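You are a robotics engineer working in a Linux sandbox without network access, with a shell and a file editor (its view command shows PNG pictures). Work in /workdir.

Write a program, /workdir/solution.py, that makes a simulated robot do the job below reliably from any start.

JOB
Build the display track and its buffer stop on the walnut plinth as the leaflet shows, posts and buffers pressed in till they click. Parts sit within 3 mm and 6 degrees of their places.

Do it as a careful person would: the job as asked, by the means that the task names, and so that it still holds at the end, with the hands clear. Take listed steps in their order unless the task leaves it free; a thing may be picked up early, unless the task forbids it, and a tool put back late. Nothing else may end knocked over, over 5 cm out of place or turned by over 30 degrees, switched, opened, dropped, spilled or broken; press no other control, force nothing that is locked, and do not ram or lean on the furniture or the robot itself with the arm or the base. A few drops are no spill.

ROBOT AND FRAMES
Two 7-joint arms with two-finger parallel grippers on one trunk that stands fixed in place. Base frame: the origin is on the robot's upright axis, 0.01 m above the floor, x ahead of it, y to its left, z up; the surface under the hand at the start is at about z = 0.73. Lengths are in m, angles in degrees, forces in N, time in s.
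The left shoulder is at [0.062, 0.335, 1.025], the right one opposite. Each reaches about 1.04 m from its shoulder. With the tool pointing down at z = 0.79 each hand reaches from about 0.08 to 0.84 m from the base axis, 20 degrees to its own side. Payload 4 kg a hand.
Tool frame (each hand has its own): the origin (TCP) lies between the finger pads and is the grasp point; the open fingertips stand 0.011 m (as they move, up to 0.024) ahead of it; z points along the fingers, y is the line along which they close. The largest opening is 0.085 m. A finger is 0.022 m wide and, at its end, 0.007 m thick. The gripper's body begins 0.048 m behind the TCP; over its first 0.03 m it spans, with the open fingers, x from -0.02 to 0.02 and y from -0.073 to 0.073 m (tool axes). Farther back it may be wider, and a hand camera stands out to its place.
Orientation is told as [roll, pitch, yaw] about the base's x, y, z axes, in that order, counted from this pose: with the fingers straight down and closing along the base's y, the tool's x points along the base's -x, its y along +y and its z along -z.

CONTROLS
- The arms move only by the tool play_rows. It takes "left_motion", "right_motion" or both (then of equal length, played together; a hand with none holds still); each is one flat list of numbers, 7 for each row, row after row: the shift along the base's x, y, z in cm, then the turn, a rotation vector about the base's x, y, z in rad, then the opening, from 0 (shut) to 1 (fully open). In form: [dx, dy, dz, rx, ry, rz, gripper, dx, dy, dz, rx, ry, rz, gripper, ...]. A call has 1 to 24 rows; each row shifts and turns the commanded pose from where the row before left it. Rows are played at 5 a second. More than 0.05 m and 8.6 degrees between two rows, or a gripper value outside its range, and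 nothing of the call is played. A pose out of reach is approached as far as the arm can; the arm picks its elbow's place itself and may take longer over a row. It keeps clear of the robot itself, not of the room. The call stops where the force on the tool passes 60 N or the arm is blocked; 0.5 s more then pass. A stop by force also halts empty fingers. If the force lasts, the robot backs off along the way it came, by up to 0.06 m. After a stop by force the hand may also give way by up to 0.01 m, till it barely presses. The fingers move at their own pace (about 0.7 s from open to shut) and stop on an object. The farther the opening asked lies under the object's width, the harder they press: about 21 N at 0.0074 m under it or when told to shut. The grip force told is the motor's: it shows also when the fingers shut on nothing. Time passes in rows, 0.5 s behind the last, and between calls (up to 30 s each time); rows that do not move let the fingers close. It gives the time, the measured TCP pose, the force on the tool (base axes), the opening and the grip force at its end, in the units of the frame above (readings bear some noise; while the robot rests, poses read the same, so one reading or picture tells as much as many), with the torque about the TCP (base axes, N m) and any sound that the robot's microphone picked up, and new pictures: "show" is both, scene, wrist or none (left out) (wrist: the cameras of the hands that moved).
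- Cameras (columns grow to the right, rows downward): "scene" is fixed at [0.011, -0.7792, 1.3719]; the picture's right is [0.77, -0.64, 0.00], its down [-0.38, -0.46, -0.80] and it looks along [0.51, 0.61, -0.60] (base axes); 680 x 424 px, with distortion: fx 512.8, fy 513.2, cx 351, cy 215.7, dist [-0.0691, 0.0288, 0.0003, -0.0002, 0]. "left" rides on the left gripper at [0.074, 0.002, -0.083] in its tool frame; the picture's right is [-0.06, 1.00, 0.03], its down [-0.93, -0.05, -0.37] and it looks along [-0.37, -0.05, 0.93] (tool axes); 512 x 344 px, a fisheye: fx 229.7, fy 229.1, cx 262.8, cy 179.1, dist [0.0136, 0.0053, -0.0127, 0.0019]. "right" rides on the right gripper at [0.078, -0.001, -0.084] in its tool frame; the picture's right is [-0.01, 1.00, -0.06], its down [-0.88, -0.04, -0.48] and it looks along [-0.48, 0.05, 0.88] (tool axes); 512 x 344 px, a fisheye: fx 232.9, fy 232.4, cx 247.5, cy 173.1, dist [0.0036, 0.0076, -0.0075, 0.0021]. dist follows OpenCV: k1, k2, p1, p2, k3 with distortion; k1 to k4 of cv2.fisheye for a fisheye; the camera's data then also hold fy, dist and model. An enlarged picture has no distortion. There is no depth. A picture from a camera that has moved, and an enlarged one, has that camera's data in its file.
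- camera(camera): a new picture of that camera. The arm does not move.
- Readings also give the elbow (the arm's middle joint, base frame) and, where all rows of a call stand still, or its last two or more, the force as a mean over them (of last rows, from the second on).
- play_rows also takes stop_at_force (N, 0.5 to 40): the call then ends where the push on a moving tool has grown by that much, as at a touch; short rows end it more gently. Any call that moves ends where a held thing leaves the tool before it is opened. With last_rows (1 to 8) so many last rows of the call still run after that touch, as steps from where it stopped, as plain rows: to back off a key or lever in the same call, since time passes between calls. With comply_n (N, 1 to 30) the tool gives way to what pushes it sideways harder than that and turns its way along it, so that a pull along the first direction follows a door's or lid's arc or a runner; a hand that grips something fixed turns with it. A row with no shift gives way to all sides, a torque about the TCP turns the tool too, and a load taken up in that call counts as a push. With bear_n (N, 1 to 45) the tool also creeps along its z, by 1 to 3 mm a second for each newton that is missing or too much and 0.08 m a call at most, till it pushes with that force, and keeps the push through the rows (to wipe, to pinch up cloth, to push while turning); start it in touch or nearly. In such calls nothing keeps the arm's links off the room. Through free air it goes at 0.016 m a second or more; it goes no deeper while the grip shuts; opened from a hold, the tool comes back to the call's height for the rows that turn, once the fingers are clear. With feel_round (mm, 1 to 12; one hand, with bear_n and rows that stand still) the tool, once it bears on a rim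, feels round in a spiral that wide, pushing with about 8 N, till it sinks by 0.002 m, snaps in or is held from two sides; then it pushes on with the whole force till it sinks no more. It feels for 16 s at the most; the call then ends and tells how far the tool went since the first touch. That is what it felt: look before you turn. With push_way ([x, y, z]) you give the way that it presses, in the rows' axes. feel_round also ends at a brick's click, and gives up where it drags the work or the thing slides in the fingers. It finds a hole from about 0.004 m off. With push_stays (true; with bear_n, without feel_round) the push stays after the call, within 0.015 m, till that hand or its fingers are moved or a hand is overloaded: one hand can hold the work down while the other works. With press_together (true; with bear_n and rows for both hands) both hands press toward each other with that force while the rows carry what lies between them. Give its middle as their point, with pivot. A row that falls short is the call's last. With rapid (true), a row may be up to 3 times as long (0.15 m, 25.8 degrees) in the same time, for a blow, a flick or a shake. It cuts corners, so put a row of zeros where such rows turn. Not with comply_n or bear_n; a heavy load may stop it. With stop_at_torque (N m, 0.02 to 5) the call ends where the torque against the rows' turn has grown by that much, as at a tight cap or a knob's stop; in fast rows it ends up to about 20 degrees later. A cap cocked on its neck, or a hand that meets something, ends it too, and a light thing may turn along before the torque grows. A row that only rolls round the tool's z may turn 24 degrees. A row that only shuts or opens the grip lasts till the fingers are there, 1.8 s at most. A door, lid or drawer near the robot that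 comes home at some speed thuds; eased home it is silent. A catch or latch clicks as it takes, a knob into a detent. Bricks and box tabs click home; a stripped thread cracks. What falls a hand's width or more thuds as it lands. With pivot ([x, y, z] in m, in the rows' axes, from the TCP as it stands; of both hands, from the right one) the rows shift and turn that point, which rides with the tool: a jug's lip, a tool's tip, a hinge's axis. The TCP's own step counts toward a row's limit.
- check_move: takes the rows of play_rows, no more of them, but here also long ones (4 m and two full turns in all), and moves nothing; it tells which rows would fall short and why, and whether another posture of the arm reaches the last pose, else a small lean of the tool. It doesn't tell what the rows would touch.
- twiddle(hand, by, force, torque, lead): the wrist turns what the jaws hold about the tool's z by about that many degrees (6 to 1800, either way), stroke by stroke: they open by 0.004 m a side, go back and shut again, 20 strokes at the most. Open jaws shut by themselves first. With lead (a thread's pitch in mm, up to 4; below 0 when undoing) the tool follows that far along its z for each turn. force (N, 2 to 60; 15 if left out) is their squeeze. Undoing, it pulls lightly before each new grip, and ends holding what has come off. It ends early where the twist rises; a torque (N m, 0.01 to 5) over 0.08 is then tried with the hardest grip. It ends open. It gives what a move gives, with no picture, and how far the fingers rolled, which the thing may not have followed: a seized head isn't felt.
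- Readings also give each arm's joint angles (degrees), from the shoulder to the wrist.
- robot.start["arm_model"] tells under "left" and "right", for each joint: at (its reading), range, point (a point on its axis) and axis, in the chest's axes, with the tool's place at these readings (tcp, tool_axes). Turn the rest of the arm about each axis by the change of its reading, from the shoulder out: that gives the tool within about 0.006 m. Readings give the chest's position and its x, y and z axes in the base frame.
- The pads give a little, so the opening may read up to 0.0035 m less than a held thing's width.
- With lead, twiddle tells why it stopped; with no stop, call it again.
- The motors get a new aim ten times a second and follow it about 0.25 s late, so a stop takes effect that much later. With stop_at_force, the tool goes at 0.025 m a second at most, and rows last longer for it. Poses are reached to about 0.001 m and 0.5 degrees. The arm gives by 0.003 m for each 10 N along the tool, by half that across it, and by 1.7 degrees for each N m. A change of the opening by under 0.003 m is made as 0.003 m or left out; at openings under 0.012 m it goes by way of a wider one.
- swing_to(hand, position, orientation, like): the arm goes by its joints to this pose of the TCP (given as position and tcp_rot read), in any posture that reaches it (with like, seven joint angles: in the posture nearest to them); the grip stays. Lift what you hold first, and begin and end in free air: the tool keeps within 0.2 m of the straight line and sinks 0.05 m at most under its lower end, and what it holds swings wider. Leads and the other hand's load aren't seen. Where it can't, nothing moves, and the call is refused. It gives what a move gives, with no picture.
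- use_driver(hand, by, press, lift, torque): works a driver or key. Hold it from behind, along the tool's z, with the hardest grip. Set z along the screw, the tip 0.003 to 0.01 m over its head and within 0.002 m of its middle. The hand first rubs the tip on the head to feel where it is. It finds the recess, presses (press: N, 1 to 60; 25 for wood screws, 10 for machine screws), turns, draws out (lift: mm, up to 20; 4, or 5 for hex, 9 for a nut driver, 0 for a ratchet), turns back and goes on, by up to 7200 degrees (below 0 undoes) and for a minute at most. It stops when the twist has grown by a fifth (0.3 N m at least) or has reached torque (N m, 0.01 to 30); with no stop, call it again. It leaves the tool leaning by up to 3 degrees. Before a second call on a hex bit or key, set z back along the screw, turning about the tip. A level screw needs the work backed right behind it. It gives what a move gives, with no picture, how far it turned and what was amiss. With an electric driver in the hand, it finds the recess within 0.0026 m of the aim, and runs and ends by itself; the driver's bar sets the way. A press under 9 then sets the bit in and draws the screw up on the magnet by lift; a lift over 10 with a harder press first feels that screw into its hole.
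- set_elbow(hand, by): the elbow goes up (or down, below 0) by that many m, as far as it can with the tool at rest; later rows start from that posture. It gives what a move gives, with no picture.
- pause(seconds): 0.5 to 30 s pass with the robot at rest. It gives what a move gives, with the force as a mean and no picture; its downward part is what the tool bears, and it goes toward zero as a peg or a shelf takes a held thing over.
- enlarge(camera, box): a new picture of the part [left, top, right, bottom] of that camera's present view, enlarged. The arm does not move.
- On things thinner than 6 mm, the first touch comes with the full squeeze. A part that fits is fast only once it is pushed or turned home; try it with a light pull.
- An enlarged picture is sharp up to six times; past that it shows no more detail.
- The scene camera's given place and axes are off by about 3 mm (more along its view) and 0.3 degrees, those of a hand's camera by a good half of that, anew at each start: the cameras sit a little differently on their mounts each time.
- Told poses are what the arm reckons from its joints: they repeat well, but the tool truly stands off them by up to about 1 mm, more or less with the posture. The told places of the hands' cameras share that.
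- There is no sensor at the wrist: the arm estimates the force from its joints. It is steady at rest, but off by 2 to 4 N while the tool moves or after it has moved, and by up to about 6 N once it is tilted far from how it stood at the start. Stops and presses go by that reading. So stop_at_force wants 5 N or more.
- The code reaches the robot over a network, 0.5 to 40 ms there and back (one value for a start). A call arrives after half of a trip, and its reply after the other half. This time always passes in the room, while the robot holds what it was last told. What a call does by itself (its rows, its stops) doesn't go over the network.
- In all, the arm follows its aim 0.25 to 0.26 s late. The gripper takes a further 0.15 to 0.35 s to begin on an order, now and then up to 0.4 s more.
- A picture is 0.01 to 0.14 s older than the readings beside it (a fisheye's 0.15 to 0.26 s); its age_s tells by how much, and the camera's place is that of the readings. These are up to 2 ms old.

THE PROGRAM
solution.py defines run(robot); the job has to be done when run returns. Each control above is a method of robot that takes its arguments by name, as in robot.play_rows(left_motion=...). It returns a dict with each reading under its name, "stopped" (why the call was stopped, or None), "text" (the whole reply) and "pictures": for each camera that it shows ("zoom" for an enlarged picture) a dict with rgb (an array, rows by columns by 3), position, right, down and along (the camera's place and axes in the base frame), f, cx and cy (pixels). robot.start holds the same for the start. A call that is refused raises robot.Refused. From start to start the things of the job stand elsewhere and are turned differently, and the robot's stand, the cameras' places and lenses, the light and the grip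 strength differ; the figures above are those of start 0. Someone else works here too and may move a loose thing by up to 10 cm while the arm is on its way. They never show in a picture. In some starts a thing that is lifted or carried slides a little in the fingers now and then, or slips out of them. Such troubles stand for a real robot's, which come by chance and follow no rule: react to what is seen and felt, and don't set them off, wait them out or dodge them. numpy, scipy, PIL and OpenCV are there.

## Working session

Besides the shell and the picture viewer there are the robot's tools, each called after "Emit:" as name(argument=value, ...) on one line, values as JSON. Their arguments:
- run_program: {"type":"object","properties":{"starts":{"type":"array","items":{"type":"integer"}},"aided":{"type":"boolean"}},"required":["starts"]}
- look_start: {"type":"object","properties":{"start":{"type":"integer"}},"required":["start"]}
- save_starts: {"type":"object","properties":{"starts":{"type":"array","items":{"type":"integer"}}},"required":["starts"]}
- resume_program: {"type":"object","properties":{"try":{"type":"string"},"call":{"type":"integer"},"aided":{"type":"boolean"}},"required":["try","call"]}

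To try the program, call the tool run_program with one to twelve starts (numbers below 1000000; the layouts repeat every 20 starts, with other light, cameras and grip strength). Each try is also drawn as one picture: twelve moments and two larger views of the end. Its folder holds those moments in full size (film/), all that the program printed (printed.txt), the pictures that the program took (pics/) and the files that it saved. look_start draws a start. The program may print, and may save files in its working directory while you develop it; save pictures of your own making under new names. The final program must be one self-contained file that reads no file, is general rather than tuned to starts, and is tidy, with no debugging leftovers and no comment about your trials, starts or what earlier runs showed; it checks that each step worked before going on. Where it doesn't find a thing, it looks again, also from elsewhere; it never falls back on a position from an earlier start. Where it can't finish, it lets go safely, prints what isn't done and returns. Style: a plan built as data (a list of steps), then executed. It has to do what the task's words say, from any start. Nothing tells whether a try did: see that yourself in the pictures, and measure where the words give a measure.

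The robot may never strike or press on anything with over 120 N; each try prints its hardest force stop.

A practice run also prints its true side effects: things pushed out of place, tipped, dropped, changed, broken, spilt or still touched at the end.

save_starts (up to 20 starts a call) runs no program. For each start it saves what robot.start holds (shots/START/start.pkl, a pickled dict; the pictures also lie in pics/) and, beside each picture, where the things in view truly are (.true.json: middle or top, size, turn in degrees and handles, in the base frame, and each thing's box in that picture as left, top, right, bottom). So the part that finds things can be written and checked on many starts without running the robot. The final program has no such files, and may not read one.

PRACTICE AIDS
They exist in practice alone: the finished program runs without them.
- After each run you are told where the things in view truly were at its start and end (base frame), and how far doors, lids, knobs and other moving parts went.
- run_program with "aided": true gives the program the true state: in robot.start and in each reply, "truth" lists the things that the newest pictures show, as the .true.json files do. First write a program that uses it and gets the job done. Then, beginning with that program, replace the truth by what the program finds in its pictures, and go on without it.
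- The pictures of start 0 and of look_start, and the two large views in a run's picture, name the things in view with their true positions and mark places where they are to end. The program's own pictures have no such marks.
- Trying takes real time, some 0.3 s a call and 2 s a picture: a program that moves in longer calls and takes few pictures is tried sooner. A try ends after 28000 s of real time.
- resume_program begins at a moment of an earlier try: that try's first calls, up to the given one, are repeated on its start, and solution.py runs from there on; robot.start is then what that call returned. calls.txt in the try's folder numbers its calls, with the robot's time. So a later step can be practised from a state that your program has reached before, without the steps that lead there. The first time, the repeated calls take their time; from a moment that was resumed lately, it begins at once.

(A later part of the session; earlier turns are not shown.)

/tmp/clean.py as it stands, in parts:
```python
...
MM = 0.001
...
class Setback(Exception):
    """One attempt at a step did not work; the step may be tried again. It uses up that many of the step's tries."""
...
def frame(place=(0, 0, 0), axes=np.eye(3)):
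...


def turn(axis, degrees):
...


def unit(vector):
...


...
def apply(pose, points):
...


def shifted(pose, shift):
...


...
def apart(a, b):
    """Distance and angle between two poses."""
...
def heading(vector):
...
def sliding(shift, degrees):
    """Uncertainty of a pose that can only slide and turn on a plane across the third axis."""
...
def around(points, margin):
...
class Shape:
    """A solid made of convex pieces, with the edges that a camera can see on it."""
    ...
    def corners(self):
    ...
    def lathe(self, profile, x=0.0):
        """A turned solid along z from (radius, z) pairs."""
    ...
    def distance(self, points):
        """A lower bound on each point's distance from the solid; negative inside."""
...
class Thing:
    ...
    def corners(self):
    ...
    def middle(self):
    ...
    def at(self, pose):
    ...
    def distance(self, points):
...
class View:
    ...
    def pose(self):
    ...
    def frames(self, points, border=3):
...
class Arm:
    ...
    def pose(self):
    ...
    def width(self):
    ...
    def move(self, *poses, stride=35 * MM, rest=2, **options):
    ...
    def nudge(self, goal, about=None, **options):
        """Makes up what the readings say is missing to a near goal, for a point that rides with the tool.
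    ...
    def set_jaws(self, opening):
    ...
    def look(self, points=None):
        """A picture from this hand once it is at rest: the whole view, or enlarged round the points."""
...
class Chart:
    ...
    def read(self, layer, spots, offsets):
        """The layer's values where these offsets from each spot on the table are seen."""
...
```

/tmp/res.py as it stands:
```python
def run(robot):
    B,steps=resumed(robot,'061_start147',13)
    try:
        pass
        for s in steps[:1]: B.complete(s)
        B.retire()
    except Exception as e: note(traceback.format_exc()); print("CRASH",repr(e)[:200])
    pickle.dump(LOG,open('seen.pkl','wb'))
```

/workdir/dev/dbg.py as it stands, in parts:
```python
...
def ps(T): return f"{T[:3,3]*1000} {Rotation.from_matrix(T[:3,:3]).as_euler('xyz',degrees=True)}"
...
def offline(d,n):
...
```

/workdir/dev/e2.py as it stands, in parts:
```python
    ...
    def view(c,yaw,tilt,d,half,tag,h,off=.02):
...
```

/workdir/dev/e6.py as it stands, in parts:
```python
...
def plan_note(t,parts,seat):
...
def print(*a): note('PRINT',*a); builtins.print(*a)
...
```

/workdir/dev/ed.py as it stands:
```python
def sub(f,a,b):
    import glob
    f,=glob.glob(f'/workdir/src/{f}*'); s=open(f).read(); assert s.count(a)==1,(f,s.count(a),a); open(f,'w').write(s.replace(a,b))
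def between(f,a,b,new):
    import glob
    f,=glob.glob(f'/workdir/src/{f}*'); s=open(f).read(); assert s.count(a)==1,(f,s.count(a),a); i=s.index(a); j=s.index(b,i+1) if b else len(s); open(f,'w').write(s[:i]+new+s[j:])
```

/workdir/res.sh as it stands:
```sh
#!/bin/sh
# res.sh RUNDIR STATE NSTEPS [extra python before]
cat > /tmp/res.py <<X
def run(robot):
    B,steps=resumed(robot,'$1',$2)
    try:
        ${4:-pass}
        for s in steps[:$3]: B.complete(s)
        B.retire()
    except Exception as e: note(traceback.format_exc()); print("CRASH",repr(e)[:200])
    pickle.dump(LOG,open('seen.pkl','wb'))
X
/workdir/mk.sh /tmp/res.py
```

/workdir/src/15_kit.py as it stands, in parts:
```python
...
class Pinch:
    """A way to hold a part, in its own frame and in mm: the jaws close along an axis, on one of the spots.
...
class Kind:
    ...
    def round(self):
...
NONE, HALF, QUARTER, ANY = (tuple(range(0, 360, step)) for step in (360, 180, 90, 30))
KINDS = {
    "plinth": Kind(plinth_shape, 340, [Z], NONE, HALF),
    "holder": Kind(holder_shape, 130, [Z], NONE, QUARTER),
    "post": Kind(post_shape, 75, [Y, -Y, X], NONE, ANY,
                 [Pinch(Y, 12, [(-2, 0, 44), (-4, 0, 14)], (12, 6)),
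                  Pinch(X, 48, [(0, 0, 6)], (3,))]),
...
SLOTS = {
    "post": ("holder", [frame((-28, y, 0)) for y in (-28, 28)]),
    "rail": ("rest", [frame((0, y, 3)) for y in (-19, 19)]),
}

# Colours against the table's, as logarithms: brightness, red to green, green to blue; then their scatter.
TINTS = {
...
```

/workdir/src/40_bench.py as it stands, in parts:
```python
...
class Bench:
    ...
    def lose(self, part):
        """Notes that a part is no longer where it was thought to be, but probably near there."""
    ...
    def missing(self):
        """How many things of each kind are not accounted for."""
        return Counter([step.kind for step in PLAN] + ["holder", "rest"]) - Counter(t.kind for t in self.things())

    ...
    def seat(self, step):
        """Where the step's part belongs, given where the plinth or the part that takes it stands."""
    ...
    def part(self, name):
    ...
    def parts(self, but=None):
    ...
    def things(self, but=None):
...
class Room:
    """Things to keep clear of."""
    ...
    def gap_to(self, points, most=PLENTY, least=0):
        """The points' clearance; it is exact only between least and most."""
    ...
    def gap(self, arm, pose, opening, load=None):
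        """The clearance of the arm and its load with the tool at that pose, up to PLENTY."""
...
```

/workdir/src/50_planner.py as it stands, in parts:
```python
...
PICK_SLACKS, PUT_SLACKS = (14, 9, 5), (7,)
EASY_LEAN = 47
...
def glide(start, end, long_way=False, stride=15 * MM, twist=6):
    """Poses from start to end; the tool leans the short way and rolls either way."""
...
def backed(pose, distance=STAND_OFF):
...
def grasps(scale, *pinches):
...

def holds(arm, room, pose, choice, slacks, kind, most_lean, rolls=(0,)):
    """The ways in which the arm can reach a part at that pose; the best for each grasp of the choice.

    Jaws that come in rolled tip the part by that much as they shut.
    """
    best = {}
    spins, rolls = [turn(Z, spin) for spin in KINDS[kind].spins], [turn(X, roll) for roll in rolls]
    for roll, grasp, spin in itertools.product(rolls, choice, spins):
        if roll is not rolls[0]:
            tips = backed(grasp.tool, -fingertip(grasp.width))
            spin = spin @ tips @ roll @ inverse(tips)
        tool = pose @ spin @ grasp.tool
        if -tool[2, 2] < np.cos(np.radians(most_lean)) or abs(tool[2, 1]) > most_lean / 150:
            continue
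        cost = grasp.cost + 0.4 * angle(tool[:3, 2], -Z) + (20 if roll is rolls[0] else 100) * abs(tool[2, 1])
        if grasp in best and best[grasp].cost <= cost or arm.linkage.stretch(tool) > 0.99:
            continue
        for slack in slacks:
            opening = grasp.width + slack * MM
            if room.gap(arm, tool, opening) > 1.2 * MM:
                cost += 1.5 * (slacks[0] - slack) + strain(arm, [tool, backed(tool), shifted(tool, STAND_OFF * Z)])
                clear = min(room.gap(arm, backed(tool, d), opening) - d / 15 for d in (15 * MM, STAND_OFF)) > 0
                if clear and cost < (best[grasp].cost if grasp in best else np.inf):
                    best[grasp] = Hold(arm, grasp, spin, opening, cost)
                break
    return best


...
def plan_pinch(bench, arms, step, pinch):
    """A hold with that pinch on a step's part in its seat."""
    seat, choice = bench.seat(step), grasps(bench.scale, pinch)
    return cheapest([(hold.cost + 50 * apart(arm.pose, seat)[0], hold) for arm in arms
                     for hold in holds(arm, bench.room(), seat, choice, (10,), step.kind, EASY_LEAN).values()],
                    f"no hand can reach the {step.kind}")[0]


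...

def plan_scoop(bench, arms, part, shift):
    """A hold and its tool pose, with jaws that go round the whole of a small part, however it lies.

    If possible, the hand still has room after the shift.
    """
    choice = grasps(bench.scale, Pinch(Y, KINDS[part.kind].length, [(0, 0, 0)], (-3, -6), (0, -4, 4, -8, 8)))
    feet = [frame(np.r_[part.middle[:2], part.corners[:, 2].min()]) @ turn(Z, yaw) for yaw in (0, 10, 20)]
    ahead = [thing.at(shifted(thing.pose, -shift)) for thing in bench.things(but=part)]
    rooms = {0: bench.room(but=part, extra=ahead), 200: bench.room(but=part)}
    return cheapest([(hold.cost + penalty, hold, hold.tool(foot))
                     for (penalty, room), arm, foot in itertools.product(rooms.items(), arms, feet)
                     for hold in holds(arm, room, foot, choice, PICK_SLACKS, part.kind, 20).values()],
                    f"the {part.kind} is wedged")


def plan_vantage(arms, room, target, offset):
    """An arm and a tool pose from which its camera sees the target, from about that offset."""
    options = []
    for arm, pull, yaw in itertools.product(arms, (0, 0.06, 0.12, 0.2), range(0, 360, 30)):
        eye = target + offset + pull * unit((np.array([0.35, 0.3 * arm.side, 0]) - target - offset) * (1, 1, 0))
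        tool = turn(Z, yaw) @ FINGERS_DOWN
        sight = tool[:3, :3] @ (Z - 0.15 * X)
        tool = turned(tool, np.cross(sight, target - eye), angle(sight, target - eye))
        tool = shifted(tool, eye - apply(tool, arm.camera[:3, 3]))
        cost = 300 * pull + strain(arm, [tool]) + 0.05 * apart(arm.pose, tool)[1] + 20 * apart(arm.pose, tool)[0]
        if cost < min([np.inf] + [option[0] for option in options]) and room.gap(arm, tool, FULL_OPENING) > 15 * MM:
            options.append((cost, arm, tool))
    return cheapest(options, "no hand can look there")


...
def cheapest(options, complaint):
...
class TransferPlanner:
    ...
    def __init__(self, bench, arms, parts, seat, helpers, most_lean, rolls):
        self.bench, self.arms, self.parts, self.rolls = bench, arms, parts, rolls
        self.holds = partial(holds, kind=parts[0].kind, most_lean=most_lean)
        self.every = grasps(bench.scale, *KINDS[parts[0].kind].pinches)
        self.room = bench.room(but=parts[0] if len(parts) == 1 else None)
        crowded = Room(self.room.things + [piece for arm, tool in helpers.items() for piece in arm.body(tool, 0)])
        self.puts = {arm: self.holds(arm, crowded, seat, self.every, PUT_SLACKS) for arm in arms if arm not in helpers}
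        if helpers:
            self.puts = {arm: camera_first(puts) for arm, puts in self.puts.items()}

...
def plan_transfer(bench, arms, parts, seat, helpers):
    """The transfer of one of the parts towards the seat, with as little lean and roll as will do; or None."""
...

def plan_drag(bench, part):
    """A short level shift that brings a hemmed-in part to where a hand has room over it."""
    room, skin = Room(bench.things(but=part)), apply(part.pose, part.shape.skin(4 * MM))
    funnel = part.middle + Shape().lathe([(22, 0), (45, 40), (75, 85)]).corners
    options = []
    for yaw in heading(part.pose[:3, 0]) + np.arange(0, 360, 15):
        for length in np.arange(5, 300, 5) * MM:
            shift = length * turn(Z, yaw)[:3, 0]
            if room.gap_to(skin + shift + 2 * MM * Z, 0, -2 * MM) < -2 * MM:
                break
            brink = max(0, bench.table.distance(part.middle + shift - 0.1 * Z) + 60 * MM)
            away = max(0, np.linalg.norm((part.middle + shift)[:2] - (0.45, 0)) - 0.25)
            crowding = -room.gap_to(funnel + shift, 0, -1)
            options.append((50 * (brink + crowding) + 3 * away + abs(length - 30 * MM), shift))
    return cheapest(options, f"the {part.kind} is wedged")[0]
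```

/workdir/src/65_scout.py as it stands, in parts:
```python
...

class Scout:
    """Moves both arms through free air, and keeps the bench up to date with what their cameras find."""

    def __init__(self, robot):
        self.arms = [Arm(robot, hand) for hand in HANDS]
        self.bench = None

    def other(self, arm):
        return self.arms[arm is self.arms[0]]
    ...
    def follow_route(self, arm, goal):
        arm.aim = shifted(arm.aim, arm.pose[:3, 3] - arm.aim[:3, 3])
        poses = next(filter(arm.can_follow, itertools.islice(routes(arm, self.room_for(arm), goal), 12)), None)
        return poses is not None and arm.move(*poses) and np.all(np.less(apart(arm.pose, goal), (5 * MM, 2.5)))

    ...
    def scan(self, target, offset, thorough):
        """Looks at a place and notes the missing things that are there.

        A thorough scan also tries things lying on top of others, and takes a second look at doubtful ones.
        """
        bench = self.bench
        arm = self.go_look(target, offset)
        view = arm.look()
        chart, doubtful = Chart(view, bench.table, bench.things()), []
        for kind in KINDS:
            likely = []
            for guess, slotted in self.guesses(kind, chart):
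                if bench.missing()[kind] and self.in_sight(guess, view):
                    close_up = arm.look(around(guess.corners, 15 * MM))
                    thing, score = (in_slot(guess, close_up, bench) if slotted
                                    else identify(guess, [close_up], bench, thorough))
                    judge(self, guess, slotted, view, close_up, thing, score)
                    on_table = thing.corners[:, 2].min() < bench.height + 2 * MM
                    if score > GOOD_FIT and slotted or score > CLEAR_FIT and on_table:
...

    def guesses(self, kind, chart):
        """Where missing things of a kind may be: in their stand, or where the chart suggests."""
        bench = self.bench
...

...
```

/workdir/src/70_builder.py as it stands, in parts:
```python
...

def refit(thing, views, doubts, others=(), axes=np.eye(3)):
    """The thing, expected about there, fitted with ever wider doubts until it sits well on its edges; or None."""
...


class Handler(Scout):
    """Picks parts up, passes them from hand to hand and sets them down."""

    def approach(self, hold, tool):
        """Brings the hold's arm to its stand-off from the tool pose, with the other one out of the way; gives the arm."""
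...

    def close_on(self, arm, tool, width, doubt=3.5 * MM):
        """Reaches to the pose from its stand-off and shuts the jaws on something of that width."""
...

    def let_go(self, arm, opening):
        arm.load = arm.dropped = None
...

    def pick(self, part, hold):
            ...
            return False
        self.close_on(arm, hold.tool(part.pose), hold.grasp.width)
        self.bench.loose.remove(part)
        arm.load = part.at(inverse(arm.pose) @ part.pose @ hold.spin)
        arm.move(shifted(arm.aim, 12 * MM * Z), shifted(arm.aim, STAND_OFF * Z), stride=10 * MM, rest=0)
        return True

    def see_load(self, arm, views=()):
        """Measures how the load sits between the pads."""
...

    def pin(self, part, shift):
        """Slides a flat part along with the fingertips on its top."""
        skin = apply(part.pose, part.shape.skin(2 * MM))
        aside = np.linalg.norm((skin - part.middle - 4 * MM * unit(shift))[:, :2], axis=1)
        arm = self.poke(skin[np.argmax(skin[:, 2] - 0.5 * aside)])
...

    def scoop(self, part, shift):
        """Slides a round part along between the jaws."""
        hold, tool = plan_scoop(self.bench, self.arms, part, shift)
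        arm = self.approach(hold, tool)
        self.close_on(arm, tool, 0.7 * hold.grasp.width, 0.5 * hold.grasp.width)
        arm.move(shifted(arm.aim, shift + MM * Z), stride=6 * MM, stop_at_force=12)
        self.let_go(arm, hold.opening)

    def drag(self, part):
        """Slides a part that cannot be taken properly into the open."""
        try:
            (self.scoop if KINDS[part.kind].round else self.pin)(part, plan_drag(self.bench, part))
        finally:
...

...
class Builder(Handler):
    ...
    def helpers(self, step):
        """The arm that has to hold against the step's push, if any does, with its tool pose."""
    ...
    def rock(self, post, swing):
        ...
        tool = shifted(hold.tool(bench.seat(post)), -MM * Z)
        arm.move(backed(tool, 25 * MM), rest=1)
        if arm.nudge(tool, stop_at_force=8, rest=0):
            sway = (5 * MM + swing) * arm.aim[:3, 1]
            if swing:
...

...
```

```bash
cd /workdir && python3 - <<'E'
exec(open('dev/ed.py').read())
sub('50','def holds(arm, room, pose, choice, slacks, kind, most_lean, rolls=(0,)):','def holds(arm, room, pose, choice, slacks, spins, most_lean, rolls=(0,)):')
sub('50','[turn(Z, spin) for spin in KINDS[kind].spins], [turn(X','[turn(Z, spin) for spin in spins], [turn(X')
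sub('50','''    seat, choice = bench.seat(step), grasps(bench.scale, pinch)
''','''    seat, choice, spins = bench.seat(step), grasps(bench.scale, pinch), KINDS[step.kind].spins
''')
sub('50','(10,), step.kind, EASY_LEAN)','(10,), spins, EASY_LEAN)')
sub('50','partial(holds, kind=parts[0].kind, most_lean','partial(holds, spins=KINDS[parts[0].kind].spins, most_lean')
between('50','def plan_scoop(','def plan_vantage(','''def plan_scoop(bench, arms, part, shift):
    """A hold and its tool pose, with jaws that go round the whole of a small part, however it lies.

    If possible, the hand still has room after the shift, and one finger stands behind the part.
    """
    choice = grasps(bench.scale, Pinch(Y, KINDS[part.kind].length, [(0, 0, 0)], (-2, -5), (0, -4, 4, -8, 8)))
    foot = frame(np.r_[part.middle[:2], part.corners[:, 2].min()]) @ turn(Z, heading(shift) + 90)
    feet = {yaw: foot @ turn(Z, yaw) for yaw in range(-90, 90, 10)}
    ahead = [thing.at(shifted(thing.pose, -shift)) for thing in bench.things(but=part)]
    rooms = {0: bench.room(but=part, extra=ahead), 200: bench.room(but=part)}
    return cheapest([(hold.cost + penalty + abs(yaw), hold, hold.tool(foot))
                     for (penalty, room), arm, (yaw, foot) in itertools.product(rooms.items(), arms, feet.items())
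                     for hold in holds(arm, room, foot, choice, PICK_SLACKS, NONE, 20).values()],
                    f"the {part.kind} is wedged")


''')
s=open('src/70_builder.py').read()
rf=s[s.index('def refit('):s.index('class Handler')]
sub('70',rf,'')
sub('65','class Scout:',rf+'class Scout:')
between('70','    def close_on(','    def let_go(','''    def reach(self, arm, tool):
        """Goes gently from the stand-off to the pose; tells whether the way was free."""
        arm.move(backed(tool, 30 * MM), rest=1)
        if not arm.nudge(tool, stop_at_force=8, rest=0):
            arm.nudge(tool, stride=3 * MM, stop_at_force=8, rest=0)
        return apart(arm.pose, tool)[0] < 3 * MM

    def close_on(self, arm, tool, width, doubt=3.5 * MM, jaws=0):
        """Reaches to the pose and closes the jaws that far round something of that width."""
        opening = arm.jaws
        if self.reach(arm, tool):
            arm.set_jaws(jaws)
            if abs(arm.width - width) < doubt:
                return
        arm.snags.append(tool)
        self.let_go(arm, opening)
        raise Setback("the fingers did not get hold of the part")

''')
sub('70','''        self.close_on(arm, hold.tool(part.pose), hold.grasp.width)
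        self.bench.loose.remove(part)
''','''        try:
            self.close_on(arm, hold.tool(part.pose), hold.grasp.width)
        except Setback:
            self.bench.lose(part)
            raise
        self.bench.loose.remove(part)
''')
between('70','    def scoop(','    def drag(','''    def scoop(self, part, shift):
        """Slides a round part along between the jaws. They shut on it only if neither finger stands behind it."""
        hold, tool = plan_scoop(self.bench, self.arms, part, shift)
        arm = self.approach(hold, tool)
        if abs(unit(shift) @ tool[:3, 1]) > 0.8:
            self.close_on(arm, tool, hold.opening, jaws=hold.opening)
        else:
            self.close_on(arm, tool, 0.7 * hold.grasp.width, 0.5 * hold.grasp.width)
        arm.move(shifted(arm.aim, shift + MM * Z), stride=6 * MM, stop_at_force=12)
        self.let_go(arm, hold.opening)

''')
sub('70','''        arm.move(backed(tool, 25 * MM), rest=1)
        if arm.nudge(tool, stop_at_force=8, rest=0):
''','''        if self.reach(arm, tool):
''')
sub('65','''        view = arm.look()
        chart, doubtful''','''        view = arm.look()
        if thorough:
            self.check_stands(arm, view)
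        chart, doubtful''')
sub('65','''    def guesses(self, kind, chart):''','''    def check_stands(self, arm, view):
        """Measures the stands in that view anew, as they are easily nudged."""
        for stand in self.bench.fixtures.values():
            if stand.kind in STANDS and view.frames(stand.corners).all():
                close_up = arm.look(around(stand.corners, 25 * MM))
                seen = refit(stand, [close_up], [sliding(2, 1), sliding(10, 5)], self.bench.things(but=stand))
                stand.pose = (seen or stand).pose

    def guesses(self, kind, chart):''')
sub('40','''+ ["holder", "rest"])''','''+ STANDS)''')
sub('15','''# Colours against''','''STANDS = [stand for stand, _ in SLOTS.values()]

# Colours against''')
sub('15','''}

STANDS''','''}
STANDS''')
E
./res.sh 061_start147 13 1
```

```text
(no output)
```

Emit:
resume_program(try="061_start147", call=484)

```text
start 147: the program ran to its end; ended at 1132 s after 338 calls; force stops 0; side effects: none; picture: runs/064_start147/film.png
truly, at the start (base frame, m): walnut track plinth middle [0.581, 0.1, 0.749], turned -89.0 degrees; oak sleeper middle [0.507, 0.563, 0.747], turned 53.0 degrees; oak sleeper middle [0.448, 0.332, 0.747], turned -79.0 degrees; oak sleeper middle [0.541, 0.413, 0.747], turned -92.0 degrees; oak sleeper middle [0.597, 0.345, 0.747], turned -68.0 degrees; oak sleeper middle [0.712, 0.508, 0.747], turned -166.0 degrees; oak sleeper middle [0.432, 0.403, 0.747], turned 141.0 degrees; black rail middle [0.436, 0.055, 0.754], turned -86.0 degrees; black rail middle [0.476, 0.058, 0.754], turned -86.0 degrees; red stop beam middle [0.632, -0.319, 0.746], turned -1.0 degrees; brass stop lantern middle [0.512, -0.13, 0.758], turned -164.0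 degrees; buffer stop post middle [0.622, -0.173, 0.785], turned 103.0 degrees; buffer stop post middle [0.679, -0.16, 0.785], turned 103.0 degrees; black buffer middle [0.729, -0.12, 0.747], turned 148.0 degrees; black buffer middle [0.6, -0.097, 0.747], turned 94.0 degrees; buffer parts holder middle [0.657, -0.195, 0.747], turned -77.0 degrees
truly, at the end (base frame, m): walnut track plinth middle [0.579, 0.102, 0.749], turned -89.0 degrees; oak sleeper middle [0.58, 0.065, 0.763], turned 91.0 degrees; oak sleeper middle [0.579, 0.11, 0.763], turned 91.0 degrees; oak sleeper middle [0.578, 0.202, 0.763], turned -89.0 degrees; oak sleeper middle [0.58, 0.019, 0.763], turned -89.0 degrees; oak sleeper middle [0.578, 0.249, 0.763], turned -89.0 degrees; oak sleeper middle [0.579, 0.157, 0.763], turned 91.0 degrees; black rail middle [0.617, 0.132, 0.774], turned -89.0 degrees; black rail middle [0.542, 0.13, 0.774], turned -89.0 degrees; red stop beam middle [0.58, -0.026, 0.822], turned -179.0 degrees; brass stop lantern middle [0.512, -0.13, 0.758], turned -164.0 degrees; buffer stop post middle [0.526, -0.038, 0.79], turned -89.0 degrees; buffer stop post middle [0.635, -0.036, 0.79], turned -89.0 degrees; black buffer middle [0.549, -0.015, 0.821], turned 1.0 degrees; black buffer middle [0.611, -0.014, 0.821], turned 4.0 degrees; black pin cap middle [0.355, 0.578, 0.746], turned -81.0 degrees
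buffer 2: the fingers did not get hold of the part
buffer 2: the right hand has no free way
buffer 2: the right hand has no free way
buffer 2: the right hand has no free way
buffer 2: the right hand has no free way
buffer 2: the right hand has no free way
```

```bash
cd /workdir && W=1200 ./br.sh 064_start147; grep -n "NO ROUTE" -B6 -A8 runs/064_start147/trace.txt | cut -c1-230 | head -50
```

```text
STEP buffer 2 call 484 state 0 | PLAN buffer at [726 -117 748] up [0.9 0. 0.1] left lean 44 c76 -> left lean 19 c63 STOP [463 183 753] [0. -78 0.] | PRINT buffer 2: the fingers did not get hold of the part
STEP buffer 2 call 504 state 1 missing {'buffer': 1} | FOUND state 2 | PLAN none ['[730 -110 746] [-0.1 -79 102]'] | NO ROUTE right [693 -116 983] [179 -3.7 2.8] [693 -117 985] [179 -3.3 0.1] | suppressed the right hand has no free way | NO ROUTE right [605 -91 922] [152 -16 40] [605 -92 922] [153 -17 38] | suppressed the right hand has no free way | FOUND state 3 | PLAN buffer at [693 -83 748] up [0.9 -0. 0.1] right lean 4 c13 -> right lean 4 c5 STOP [541 -229 753] [0. -78 0.] | NO ROUTE right [698 -90 811] [-179 4.2 -47] [698 -89 812] [-179 4.4 -50] | PRINT buffer 2: the right hand has no free way | NO ROUTE right [320 -500 980] [180 -0.2 92] [320 -500 980] [180 0. 90] | PRINT buffer 2: the right hand has no free way | NO ROUTE right [320 -500 980] [-179 -0.3 92] [320 -500 980] [180 0. 90] | PRINT buffer 2: the right hand has no free way | NO ROUTE right [320 -499 979] [-179 -0.3 92] [320 -500 980] [180 0. 90] | PRINT buffer 2: the right hand has no free way | NO ROUTE right [320 -499 979] [-179 -0.5 92] [320 -500 980] [180 0. 90] | PRINT buffer 2: the right hand has no free way | NO ROUTE right [319 -499 979] [180 -0.4 92] [320 -500 980] [180 0. 90]
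STEP buffer 2 call 659 state 4 | PLAN buffer at [693 -83 748] up [0.9 -0. 0.1] right lean 4 c13 -> right lean 4 c10 STOP [465 166 753] [0. -78 0.] | FOUND state 5 | PLAN buffer at [461 166 748] up [0.9 -0. 0.1] left lean 5 c5 -> left lean 15 c10 [fit7 work 0.35] [fit8 work 0.35] [fit10 beam 0.32] [fit16 work 0.42] [fit19 work 0.41] | peg in 1.1 bear [0.18 1.2 0.09] | peg in 4.1 slid 0.1 bear [0.65 -2.3 -0.3] | peg in 6.2 slid 0.2 [fit33 buffer 0.25] [fit39 buffer 0.28] [fit41 buffer 0.16] [fit42 buffer 0.22] | (short 2.6 off 1.5) | SQUEEZE call 759 state 6 <snap F[2.7 -30. 3.3]> bear [0.4 -0.3 -0.3] [fit52 beam 0.35] | (short 0.6 off 1.2)
41-  #535 t746 r n2 d[  2.84   2.64 -14.49]  -> [ 720.  -124.8  795.7] F[ 1.5  1.  -0.7] w41.2 g0.1 J7 63.5 | 
42-  #536 t748 r n1 d[  5.83   5.28 -28.62] {'stop_at_force': 8} -> [ 725.8 -120.2  766.4] F[ 1.3  0.4 -0.1] w41.2 g0.0 J7 63.9 | 
43-  #537 t751 r n13 d[-40.87  43.92   1.  ] {'stop_at_force': 12} -> [687.4 -79.9 769.6] F[ 4.1 -3.5 -0.4] w40.8 g0.1 J7 63.7 | 
44-  #538 t753 r n6 d[-8.53 -7.93 43.47]  -> [676.5 -83.8 811.9] F[ 1.1  0.9 -1. ] w41.2 g0.0 J7 62.9 | 
45-  #540 t758 r n24 d[ 13.37 -26.65 139.07]  -> [ 691.6 -110.7  951.2] F[1.  0.8 0.1] w41.2 g0.0 J7 -130.2 | 
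46-  #541 t761 r n8 d[ 3.34 -6.66 34.77]  -> [ 693.4 -116.3  983.8] F[ 1.4  0.4 -1.4] w41.2 g0.0 J7 -175.3 | right hand out of reach, approached as far as the arm can: row 6 (row 6: joint 7 at its end (1 is at the shoulder); short
47:NO ROUTE right [ 693.4 -116.3  983.8] [179.1  -3.7   2.8] [ 693.21 -117.11  985.74] [179.29  -3.39   0.13]
48-  #543 t764 r n13 d[-293.4  -183.7    16.22]  -> [ 399.5 -299.6  999.6] F[ 0.6  1.3 -1. ] w41.2 g0.0 J7 -120.2 | 
49-  #545 t769 r n24 d[ 0.5  -0.4   0.42]  -> [ 399.7 -299.9  999.7] F[ 0.5  1.2 -0.5] w41.2 g0.1 J7 15.1 | 
50-  #546 t770 r n2 d[0. 0. 0.]  -> [ 399.8 -299.9  999.7] F[ 0.5  1.1 -0.6] w41.2 g0.1 J7 14.9 | 
51-  #548 t775 r n22 d[ 0.2  -0.1   0.32]  -> [ 400.  -300.3 1000.1] F[0.5 0.3 0. ] w41.2 g0.1 J7 -97.3 | 
52-suppressed the right hand has no free way
53-  #550 t778 r n11 d[205.4  208.22 -77.4 ]  -> [605.5 -91.8 922.1] F[ 0.9  2.  -2.3] w41.2 g0.1 J7 -124.6 | 
54:NO ROUTE right [605.5 -91.8 922.1] [152.5 -16.2  40.9] [605.4  -92.08 922.7 ] [153.03 -17.21  38.08]
55-  #552 t781 r n11 d[-205.5  -208.2    77.92]  -> [ 399.4 -299.8 1000.1] F[2.  1.8 0.2] w41.2 g0.0 J7 -85.0 | 
56-  #554 t786 r n24 d[ 0.6  -0.2  34.92]  -> [ 400.1 -299.9 1036. ] F[0.3 0.4 0. ] w41.2 g0.0 J7 19.3 | 
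57-  #555 t788 r n4 d[  0.   0. -35.]  -> [ 400.2 -300.2 1001. ] F[ 1.5  0.2 -0.1] w41.2 g0.1 J7 22.3 | 
58-  #557 t793 r n22 d[-0.2   0.2  -0.98]  -> [ 400.4 -300.  1001.2] F[ 0.6  1.5 -0.6] w41.2 g0.0 J7 -88.4 | 
59-suppressed the right hand has no free way
60-  #559 t795 r n10 d[225.21  77.09 -97.53]  -> [ 625.2 -223.   903. ] F[ 1.6  1.1 -0.6] w41.2 g0.1 J7 -86.0 | 
61-  #560 t797 r n5 d[0. 0. 0.]  -> [ 625.1 -222.9  903. ] F[ 1.6  1.  -0.5] w85.2 g0.0 J7 -86.0 | 
62-J buffer slot0 score 0.66 at [693.14 -83.22 748.22] up [ 0.98 -0.    0.18] n5
--
71-  check: right hand would fall short: row 13, 14, 15, 16, 18, 19, 20, 21 (row 13: joint 7 at its end (1 is at the shoulder); short by 0.003 m and 2.0 degrees; another posture of the arm reaches the last pose)
72-  check: right hand would fall short: row 16, 17, 18, 19, 20, 21, 22, 23, 24 (row 16: joint 7 at its end (1 is at the shoulder); short by 0.006 m and 3.0 degrees; another posture of the arm reaches the last pose)
73-  check: right hand would fall short: row 14, 15, 16, 17 (row 14: joint 6, 7 at its end (1 is at the shoulder); short by 0.014 m and 8.0 degrees; another posture of the arm reaches the last pose)
74-  check: right hand would fall short: row 15, 16, 17, 18, 19, 20, 21, 22, 23, 24 (row 15: joint 6, 7 at its end (1 is at the shoulder); short by 0.009 m and 5.0 degrees; another posture of the arm reaches the last pose)
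75-  #576 t811 r n24 d[ 46.29  84.17 -56.92]  -> [ 671.2 -139.8  845.3] F[2.1 0.2 0.8] w30.0 g0.0 J7 56.6 | 
76-  #577 t815 r n16 d[ 27.01  49.1  -33.2 ]  -> [698.2 -90.1 811.8] F[1.2 0.7 0.1] w30.0 g0.0 J7 135.4 | 
77:NO ROUTE right [698.2 -90.1 811.8] [-179.7    4.2  -47.5] [698.4  -89.63 812.88] [-179.95    4.45  -50.27]
78-  #579 t818 r n15 d[-298.2  -209.9   188.22]  -> [ 400.4 -299.6 1000.2] F[ 0.2  0.5 -0.7] w30.0 g0.0 J7 165.0 | 
79-  #581 t823 r n20 d[-0.4  -0.4  -0.18]  -> [ 400.6 -299.6 1000.6] F[ 1.2  1.2 -1. ] w30.0 g0.1 J7 62.8 | 
80-  #583 t828 r n23 d[-0.6  -0.4  -0.58]  -> [ 399.8 -299.1 1000.2] F[ 1.   0.7 -0.4] w30.0 g0.1 J7 -87.1 | 
81-PRINT buffer 2: the right hand has no free way
82-  #584 t829 l n1 d[0. 0. 0.]  -> [320.  499.6 980.2] F[-0.1  0.9 -0.1] w85.2 g0.0 J7 122.2 | 
83-  #585 t830 r n1 d[0. 0. 0.]  -> [ 399.9 -299.2 1000.2] F[ 0.9  0.7 -0.4] w30.0 g0.0 J7 -87.1 | 
84-  #587 t832 r n10 d[ -79.9  -200.8   -20.18]  -> [ 320.  -500.1  980.2] F[ 0.1  1.6 -0.4] w30.0 g0.1 J7 -17.2 | 
85-  #589 t833 l n3 d[ 0.    0.4  -0.18]  -> [320.  499.6 980.2] F[-0.1  2.2 -0.9] w85.2 g0.0 J7 122.2 | 
86-  #591 t834 r n3 d[ 0.    0.1  -0.18]  -> [ 320.1 -500.2  980.2] F[ 0.1  1.5 -0.4] w30.0 g0.1 J7 -17.2 | 
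87:NO ROUTE right [ 320.1 -500.2  980.2] [180.   -0.2  92.7] [ 320.   -500.    980.02] [180.   0.  90.]
88-  #593 t837 r n9 d[ 79.9  200.2   19.82]  -> [ 400.  -299.9  999.7] F[ 1.1  0.2 -1.4] w30.0 g0.0 J7 -42.8 | 
89-  #595 t840 r n15 d[ 0.   -0.1   0.32]  -> [ 400.3 -299.8  999.6] F[-0.1  0.3  0.4] w30.0 g0.1 J7 22.0 | 
90-  #597 t846 r n22 d[-0.3  -0.2   0.42]  -> [ 399.8 -299.9  999.9] F[0.7 0.8 0.7] w30.0 g0.1 J7 -88.8 | 
91-PRINT buffer 2: the right hand has no free way
92-  #598 t846 l n1 d[0. 0. 0.]  -> [320.  499.6 980.2] F[-1.1  1.4  0. ] w85.2 g0.1 J7 122.2 | 
93-  #599 t847 r n1 d[0. 0. 0.]  -> [ 399.8 -300.   999.8] F[0.7 0.8 0.7] w30.0 g0.0 J7 -88.8 | 
94-  #601 t850 r n10 d[ -79.8  -200.    -19.78]  -> [ 320.  -499.4  980.2] F[ 0.2  1.5 -0.8] w30.0 g0.1 J7 -19.1 | 
95-  #603 t851 l n3 d[ 0.    0.4  -0.18]  -> [320.1 499.7 980. ] F[0.9 1.5 0.1] w85.2 g0.1 J7 122.2 | 
96-  #605 t852 r n3 d[ 0.   -0.6  -0.18]  -> [ 320.  -500.9  980.2] F[ 1.3  1.4 -0.9] w30.0 g0.1 J7 -19.0 | 
97:NO ROUTE right [ 320.  -500.9  980.2] [-179.8   -0.3   92.7] [ 320.   -500.    980.02] [180.   0.  90.]
```

```bash
cd /workdir && python3 - <<'E'
exec(open('dev/ed.py').read())
sub('65','''        arm.aim = shifted(arm.aim, arm.pose[:3, 3] - arm.aim[:3, 3])
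''','''        arm.aim = arm.pose if apart(arm.pose, arm.aim)[1] > 1.2 else frame(arm.pose[:3, 3], arm.aim[:3, :3])
''')
E
sed -n 62,70p runs/064_start147/trace.txt | cut -c1-200; grep -n "fit[0-9]* \(work\|beam\|holder\|rest\)" runs/064_start147/trace.txt | cut -c1-120 | head -40;  python3 mont.py /tmp/m.png 3 0.8 runs/064_start147/f007.jpg runs/064_start147/f009.jpg runs/064_start147/f010.jpg runs/064_start147/f016.jpg runs/064_start147/f039.jpg runs/064_start147/f052.jpg
```

```text
J buffer slot0 score 0.66 at [693.14 -83.22 748.22] up [ 0.98 -0.    0.18] n5
FOUND state 3
PLAN buffer at [693.14 -83.22 748.22] up [ 0.98 -0.    0.18] right lean 4 c13 -> right lean 4 c5  STOP [ 541.44 -229.95  753.63] [  0.   -78.69   0.  ]
  #565 t805 r n6 d[0. 0. 0.]  -> [ 625.1 -222.9  903. ] F[ 1.5  1.1 -0.6] w30.0 g0.0 J7 -86.0 | 
  check: right hand would fall short: row 9, 10, 11, 12 (row 9: joint 7 at its end (1 is at the shoulder); short by 0.015 m and 7.0 degrees; another posture of the arm reaches the last pose)
  check: right hand would fall short: row 9, 10, 11, 12 (row 9: joint 7 at its end (1 is at the shoulder); short by 0.013 m and 7.0 degrees; another posture of the arm reaches the last pose)
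  check: right hand would fall short: row 9, 10, 11, 12 (row 9: joint 7 at its end (1 is at the shoulder); short by 0.013 m and 7.0 degrees; another posture of the arm reaches the last pose)
  check: right hand would fall short: row 12, 13, 14, 15, 17, 18 (row 12: joint 7 at its end (1 is at the shoulder); short by 0.006 m and 4.0 degrees; another posture of the arm reaches the last pose)
  check: right hand would fall short: row 8, 9, 10, 11, 12 (row 8: joint 7 at its end (1 is at the shoulder); short by 0.003 m and 2.0 degrees; another posture of the arm reaches the last pose)
20:  fit2 work 0.75 moved [-0.4  -0.57  0.94] [ 0.23 -0.01  0.12]
134:  fit3 work 0.58 moved [-1.49  2.75  1.16] [-0.03  0.04 -0.37]
164:  fit7 work 0.35 moved [-0.78 -0.42 -0.3 ] [-0.22  0.13  0.07]
165:  fit8 work 0.35 moved [-0.78 -0.43 -0.3 ] [-0.23  0.1   0.06]
166:  fit9 work 0.60 moved [-0.85 -0.44  0.03] [0.04 0.14 0.13]
167:  fit10 beam 0.32 moved [-0.28  1.38  0.26] [-0.24 -0.01  0.59]
168:  fit11 beam 0.91 moved [-2.18  1.45  0.12] [-0.   -0.01  0.7 ]
171:  fit13 work 0.55 moved [ 0.39 -0.06 -0.11] [ 0.03  0.16 -0.05]
172:  fit14 work 0.55 moved [ 0.38 -0.07 -0.1 ] [ 0.03  0.16 -0.05]
173:  fit15 beam 0.92 moved [ 0.06 -0.05  0.09] [ 0.01 -0.13  0.02]
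177:  fit16 work 0.42 moved [-1.53  0.01 -0.58] [ 0.15 -0.26 -0.38]
190:  fit18 work 0.49 moved [ 0.05 -0.18  0.29] [0.39 0.26 0.16]
191:  fit19 work 0.41 moved [-0.21 -0.34  0.76] [ 0.39 -0.14 -0.11]
192:  fit20 beam 0.89 moved [ 0.07 -0.18  0.1 ] [-0.6  -0.12 -0.12]
226:  fit22 work 0.50 moved [-0.17 -0.05  0.11] [ 0.19  0.07 -0.15]
227:  fit23 work 0.51 moved [-0.15 -0.05  0.08] [ 0.18  0.05 -0.15]
228:  fit24 beam 0.89 moved [ 0.02 -0.04  0.04] [-0.3  -0.09  0.  ]
268:  fit26 work 0.56 moved [ 0.3  -0.07  0.1 ] [ 0.04 -0.64 -0.38]
269:  fit27 work 0.52 moved [ 0.29 -0.06  0.08] [ 0.05 -0.5  -0.37]
270:  fit28 beam 0.89 moved [ 1.63  0.08 -0.11] [ 0.49 -0.06  0.32]
276:  fit30 work 0.58 moved [ 0.04 -0.14  0.19] [ 0.02 -0.57  0.02]
277:  fit31 work 0.59 moved [ 0.1  -0.17  0.26] [ 0.01 -0.6  -0.  ]
278:  fit32 beam 0.92 moved [-0.08  0.14  0.09] [0.7  0.13 0.15]
364:  fit43 work 0.71 moved [-0.63  0.21 -1.61] [ 0.08 -0.11  0.09]
365:  fit44 beam 0.91 moved [-0.31  0.92  0.45] [-0.12 -0.07  0.15]
366:  fit45 beam 0.91 moved [-0.32  0.92  0.47] [-0.13 -0.09  0.14]
367:  fit46 beam 0.91 moved [-0.33  0.78 -1.17] [-0.03  0.05  0.18]
368:  fit47 beam 0.92 moved [-0.32  0.9  -1.47] [-0.11 -0.08  0.15]
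369:  fit48 beam 0.70 moved [-0.74  0.12 -1.53] [0.27 0.66 0.47]
370:  fit49 beam 0.94 moved [-0.32  0.89 -3.45] [-0.12 -0.02  0.16]
371:  fit50 beam 0.52 moved [-0.58 -0.45 -2.1 ] [ 0.46 -0.07  0.09]
372:  fit51 beam 0.90 moved [-0.32  0.86 -5.35] [-0.06 -0.04  0.16]
373:  fit52 beam 0.35 moved [ 0.88 -1.5  -1.03] [ 0.72 -0.56 -0.08]
374:  fit53 beam 0.72 moved [-0.71  0.25 -5.89] [0.2  0.93 0.56]
```

View /tmp/m.png

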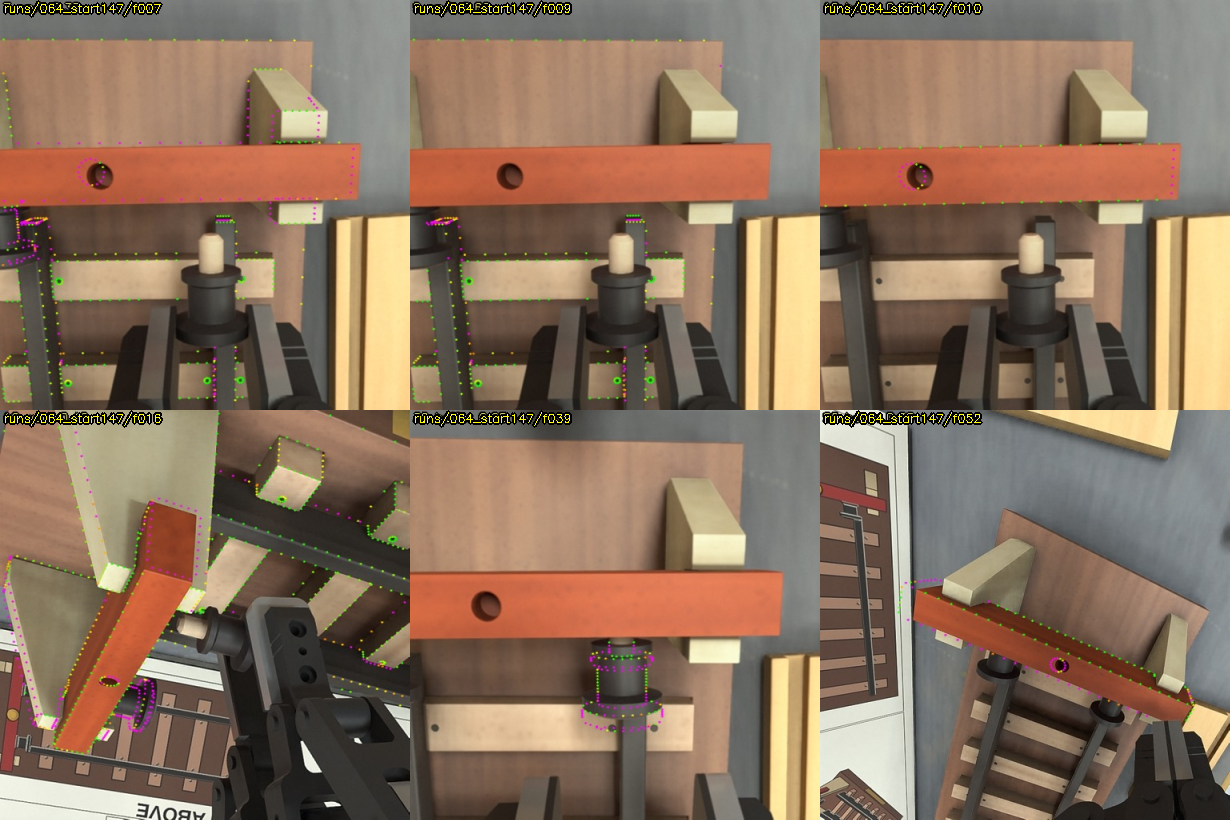

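```bash
cd /workdir && python3 - <<'E'
exec(open('dev/ed.py').read())
between('50','def plan_scoop(','def plan_vantage(','')
s=open('src/50_planner.py').read()
i=s.index('def plan_drag(')
s=s[:i]+'''def drags(bench, part):
    """Short level shifts that bring a hemmed-in part to where a hand has room over it; the best first."""
    room, skin = Room(bench.things(but=part)), apply(part.pose, part.shape.skin(4 * MM))
    funnel = part.middle + Shape().lathe([(22, 0), (45, 40), (75, 85)]).corners

    def cost(shift):
        brink = max(0, bench.table.distance(part.middle + shift - 0.1 * Z) + 60 * MM)
        away = max(0, np.linalg.norm((part.middle + shift)[:2] - (0.45, 0)) - 0.25)
        crowding = -room.gap_to(funnel + shift, 0, -1)
        return 50 * (brink + crowding) + 3 * away + abs(np.linalg.norm(shift) - 30 * MM)

    def free(shift):
        return room.gap_to(skin + shift + 2 * MM * Z, 0, -2 * MM) >= -2 * MM

    lines = [list(itertools.takewhile(free, np.outer(np.arange(5, 300, 5) * MM, turn(Z, yaw)[:3, 0])))
             for yaw in heading(part.pose[:3, 0]) + np.arange(0, 360, 15)]
    if not any(lines):
        raise Setback(f"the {part.kind} is wedged")
    shifts = sorted((min(line, key=cost) for line in lines if line), key=cost)
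    return [shift for shift in shifts if cost(shift) < cost(shifts[0]) + 0.3]


def plan_scoop(bench, arms, part):
    """A hold, its tool pose and a drag, with jaws that go round the whole of a small part, however it lies.

    If possible, the hand has room all the way, and one finger stands behind the part.
    """
    choice = grasps(bench.scale, Pinch(Y, KINDS[part.kind].length, [(0, 0, 0)], (-2, -5), (0, -4, 4, -8, 8)))
    feet = [frame(np.r_[part.middle[:2], part.corners[:, 2].min()]) @ turn(Z, yaw) for yaw in range(0, 180, 10)]
    room, shifts = bench.room(but=part), drags(bench, part)
    options = [(hold.cost + 150 * abs(unit(shift) @ foot[:3, 0]) + 10 * rank, hold, hold.tool(foot), shift)
               for arm, foot in itertools.product(arms, feet)
               for hold in holds(arm, room, foot, choice, PICK_SLACKS, NONE, 20).values()
               for rank, shift in enumerate(shifts)]
    for _, hold, tool, shift in sorted(options, key=lambda option: option[0]):
        if all(room.gap(hold.arm, pose, hold.opening) > MM for pose in glide(shifted(tool, 1.1 * shift), tool, stride=5 * MM)):
            return hold, tool, shift
    return cheapest(options, f"the {part.kind} is wedged")


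'''
open('src/50_planner.py','w').write(s)
sub('70','''    def pin(self, part, shift):
        """Slides a flat part along with the fingertips on its top."""
        skin = apply(part.pose, part.shape.skin(2 * MM))
''','''    def pin(self, part):
        """Slides a flat part along with the fingertips on its top."""
        skin, shift = apply(part.pose, part.shape.skin(2 * MM)), drags(self.bench, part)[0]
''')
sub('70','def scoop(self, part, shift):','def scoop(self, part):')
sub('70','hold, tool = plan_scoop(self.bench, self.arms, part, shift)','hold, tool, shift = plan_scoop(self.bench, self.arms, part)')
sub('70','(part, plan_drag(self.bench, part))','(part)')
E
grep -n "plan_drag" src/* dev/e6.py; export OMP_NUM_THREADS=1; python3 - <<'E'
exec(open('dev/dbg.py').read())
for n in (1,2,3):
    B,_,st=offline('064_start147',n)
    print(ps(B.bench.fixtures['holder'].pose))
B,_,st=offline('064_start147',2)
p,=[p for p in B.bench.loose if p.kind=='buffer']
print(np.array(drags(B.bench,p))*1000)
t=time.time();h,tool,sh=plan_scoop(B.bench,B.arms,p);print(time.time()-t,h.arm.hand,h.cost,ps(tool),sh*1000,unit(sh)@tool[:3,1])
print([round(B.bench.room(but=p).gap(h.arm,shifted(tool,sh*k),h.opening)*1000,1) for k in np.linspace(0,1,8)])
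E
```

```text
[ 654.71 -192.    757.08] [  0.13  -0.04 -77.18]
[ 656.18 -192.6   757.01] [ -0.07   0.13 -77.12]
[ 656.89 -193.92  757.17] [ -0.06   0.15 -76.92]
[[-40.87  43.92   0.  ]
 [-42.17  79.51   0.  ]
 [  5.6  -24.37   0.  ]
 [ 23.43 -44.17   0.  ]]
2.277214527130127 right 29.783894850770245 [ 722.62 -121.71  766.04] [ 180.   15. -140.] [-40.87  43.92   0.  ] 0.9986831102509859
[np.float64(1.6), np.float64(1.6), np.float64(1.6), np.float64(1.6), np.float64(-0.4), np.float64(-0.1), np.float64(-5.3), np.float64(-0.2)]
```

```bash
cd /workdir && python3 - <<'E'
exec(open('dev/ed.py').read())
between('50','def plan_scoop(',None,'''def plan_scoop(bench, arms, part):
    """A hold, its tool pose and a drag, with jaws that go round the whole of a small part, however it lies.

    If possible, one finger stands behind the part. The drag is cut short where the hand would have no room.
    """
    choice = grasps(bench.scale, Pinch(Y, KINDS[part.kind].length, [(0, 0, 0)], (-2, -5), (0, -4, 4, -8, 8)))
    feet = [frame(np.r_[part.middle[:2], part.corners[:, 2].min()]) @ turn(Z, yaw) for yaw in range(0, 180, 10)]
    room, shifts = bench.room(but=part), drags(bench, part)
    options = [(hold.cost + 150 * (abs(unit(shift) @ foot[:3, 0]) - share) + 10 * rank, hold, hold.tool(foot), share * shift)
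               for arm, foot in itertools.product(arms, feet)
               for hold in holds(arm, room, foot, choice, PICK_SLACKS, NONE, 20).values()
               for (rank, shift), share in itertools.product(enumerate(shifts), (1, 0.75, 0.5, 0.25))]
    for _, hold, tool, shift in sorted(options, key=lambda option: option[0]):
        if all(room.gap(hold.arm, shifted(tool, share * shift), hold.opening) > 0 for share in np.linspace(1, 0, 15)):
            return hold, tool, shift
    raise Setback(f"the {part.kind} is wedged")


''')
E
export OMP_NUM_THREADS=1; python3 - <<'E'
exec(open('dev/dbg.py').read())
B,_,st=offline('064_start147',2)
p,=[p for p in B.bench.loose if p.kind=='buffer']
for k in range(4):
    t=time.time();h,tool,sh=plan_scoop(B.bench,B.arms,p);print(time.time()-t,h.arm.hand,h.cost,ps(tool),sh*1000,unit(sh)@tool[:3,1])
    p.pose=shifted(p.pose,sh-unit(sh)*(h.opening-h.grasp.width)/2)
    tr=plan_transfer(B.bench,B.arms,[p],B.bench.seat(st),B.helpers(st)); plan_note(tr,[p],B.bench.seat(st))
    if tr: break
E
./res.sh 061_start147 13 2
```

```text
2.2221834659576416 right 22.220718063955502 [ 728.98 -117.19  768.11] [ 180.   15. -130.] [ 23.43 -44.17   0.  ] -0.9267960597479415
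PLAN buffer at [ 751.46 -152.41  747.66] up [ 0.98 -0.    0.18] right lean 4 c11 -> right lean 4 c7  STOP [463.57 183.25 753.63] [  0.   -78.69   0.  ]
```

Emit:
resume_program(try="061_start147", call=484)

```text
start 147: the program ran to its end; ended at 1003 s after 257 calls; force stops 0; side effects: none; picture: runs/065_start147/film.png
truly, at the start (base frame, m): walnut track plinth middle [0.581, 0.1, 0.749], turned -89.0 degrees; oak sleeper middle [0.507, 0.563, 0.747], turned 53.0 degrees; oak sleeper middle [0.448, 0.332, 0.747], turned -79.0 degrees; oak sleeper middle [0.541, 0.413, 0.747], turned -92.0 degrees; oak sleeper middle [0.597, 0.345, 0.747], turned -68.0 degrees; oak sleeper middle [0.712, 0.508, 0.747], turned -166.0 degrees; oak sleeper middle [0.432, 0.403, 0.747], turned 141.0 degrees; black rail middle [0.436, 0.055, 0.754], turned -86.0 degrees; black rail middle [0.476, 0.058, 0.754], turned -86.0 degrees; red stop beam middle [0.632, -0.319, 0.746], turned -1.0 degrees; brass stop lantern middle [0.512, -0.13, 0.758], turned -164.0 degrees; buffer stop post middle [0.622, -0.173, 0.785], turned 103.0 degrees; buffer stop post middle [0.679, -0.16, 0.785], turned 103.0 degrees; black buffer middle [0.729, -0.12, 0.747], turned 148.0 degrees; black buffer middle [0.6, -0.097, 0.747], turned 94.0 degrees; buffer parts holder middle [0.657, -0.195, 0.747], turned -77.0 degrees
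truly, at the end (base frame, m): walnut track plinth middle [0.581, 0.1, 0.749], turned -89.0 degrees; oak sleeper middle [0.582, 0.063, 0.763], turned 91.0 degrees; oak sleeper middle [0.583, 0.016, 0.763], turned -89.0 degrees; oak sleeper middle [0.579, 0.246, 0.763], turned -89.0 degrees; black rail middle [0.618, 0.13, 0.774], turned -89.0 degrees; black rail middle [0.543, 0.128, 0.774], turned -89.0 degrees; red stop beam middle [0.584, -0.028, 0.821], turned -179.0 degrees; brass stop lantern middle [0.584, -0.028, 0.843], turned 36.0 degrees; buffer stop post middle [0.53, -0.04, 0.79], turned -89.0 degrees; buffer stop post middle [0.638, -0.038, 0.79], turned -89.0 degrees; black buffer middle [0.553, -0.017, 0.821], turned -1.0 degrees; black buffer middle [0.615, -0.016, 0.821], turned 5.0 degrees; black pin cap middle [0.355, 0.578, 0.746], turned -81.0 degrees; black pin cap middle [0.397, 0.606, 0.746], turned -36.0 degrees; black pin cap middle [0.39, 0.674, 0.746], turned -136.0 degrees; walnut valve chest middle [0.547, 0.704, 0.759], turned -87.0 degrees
buffer 2: the fingers did not get hold of the part
```

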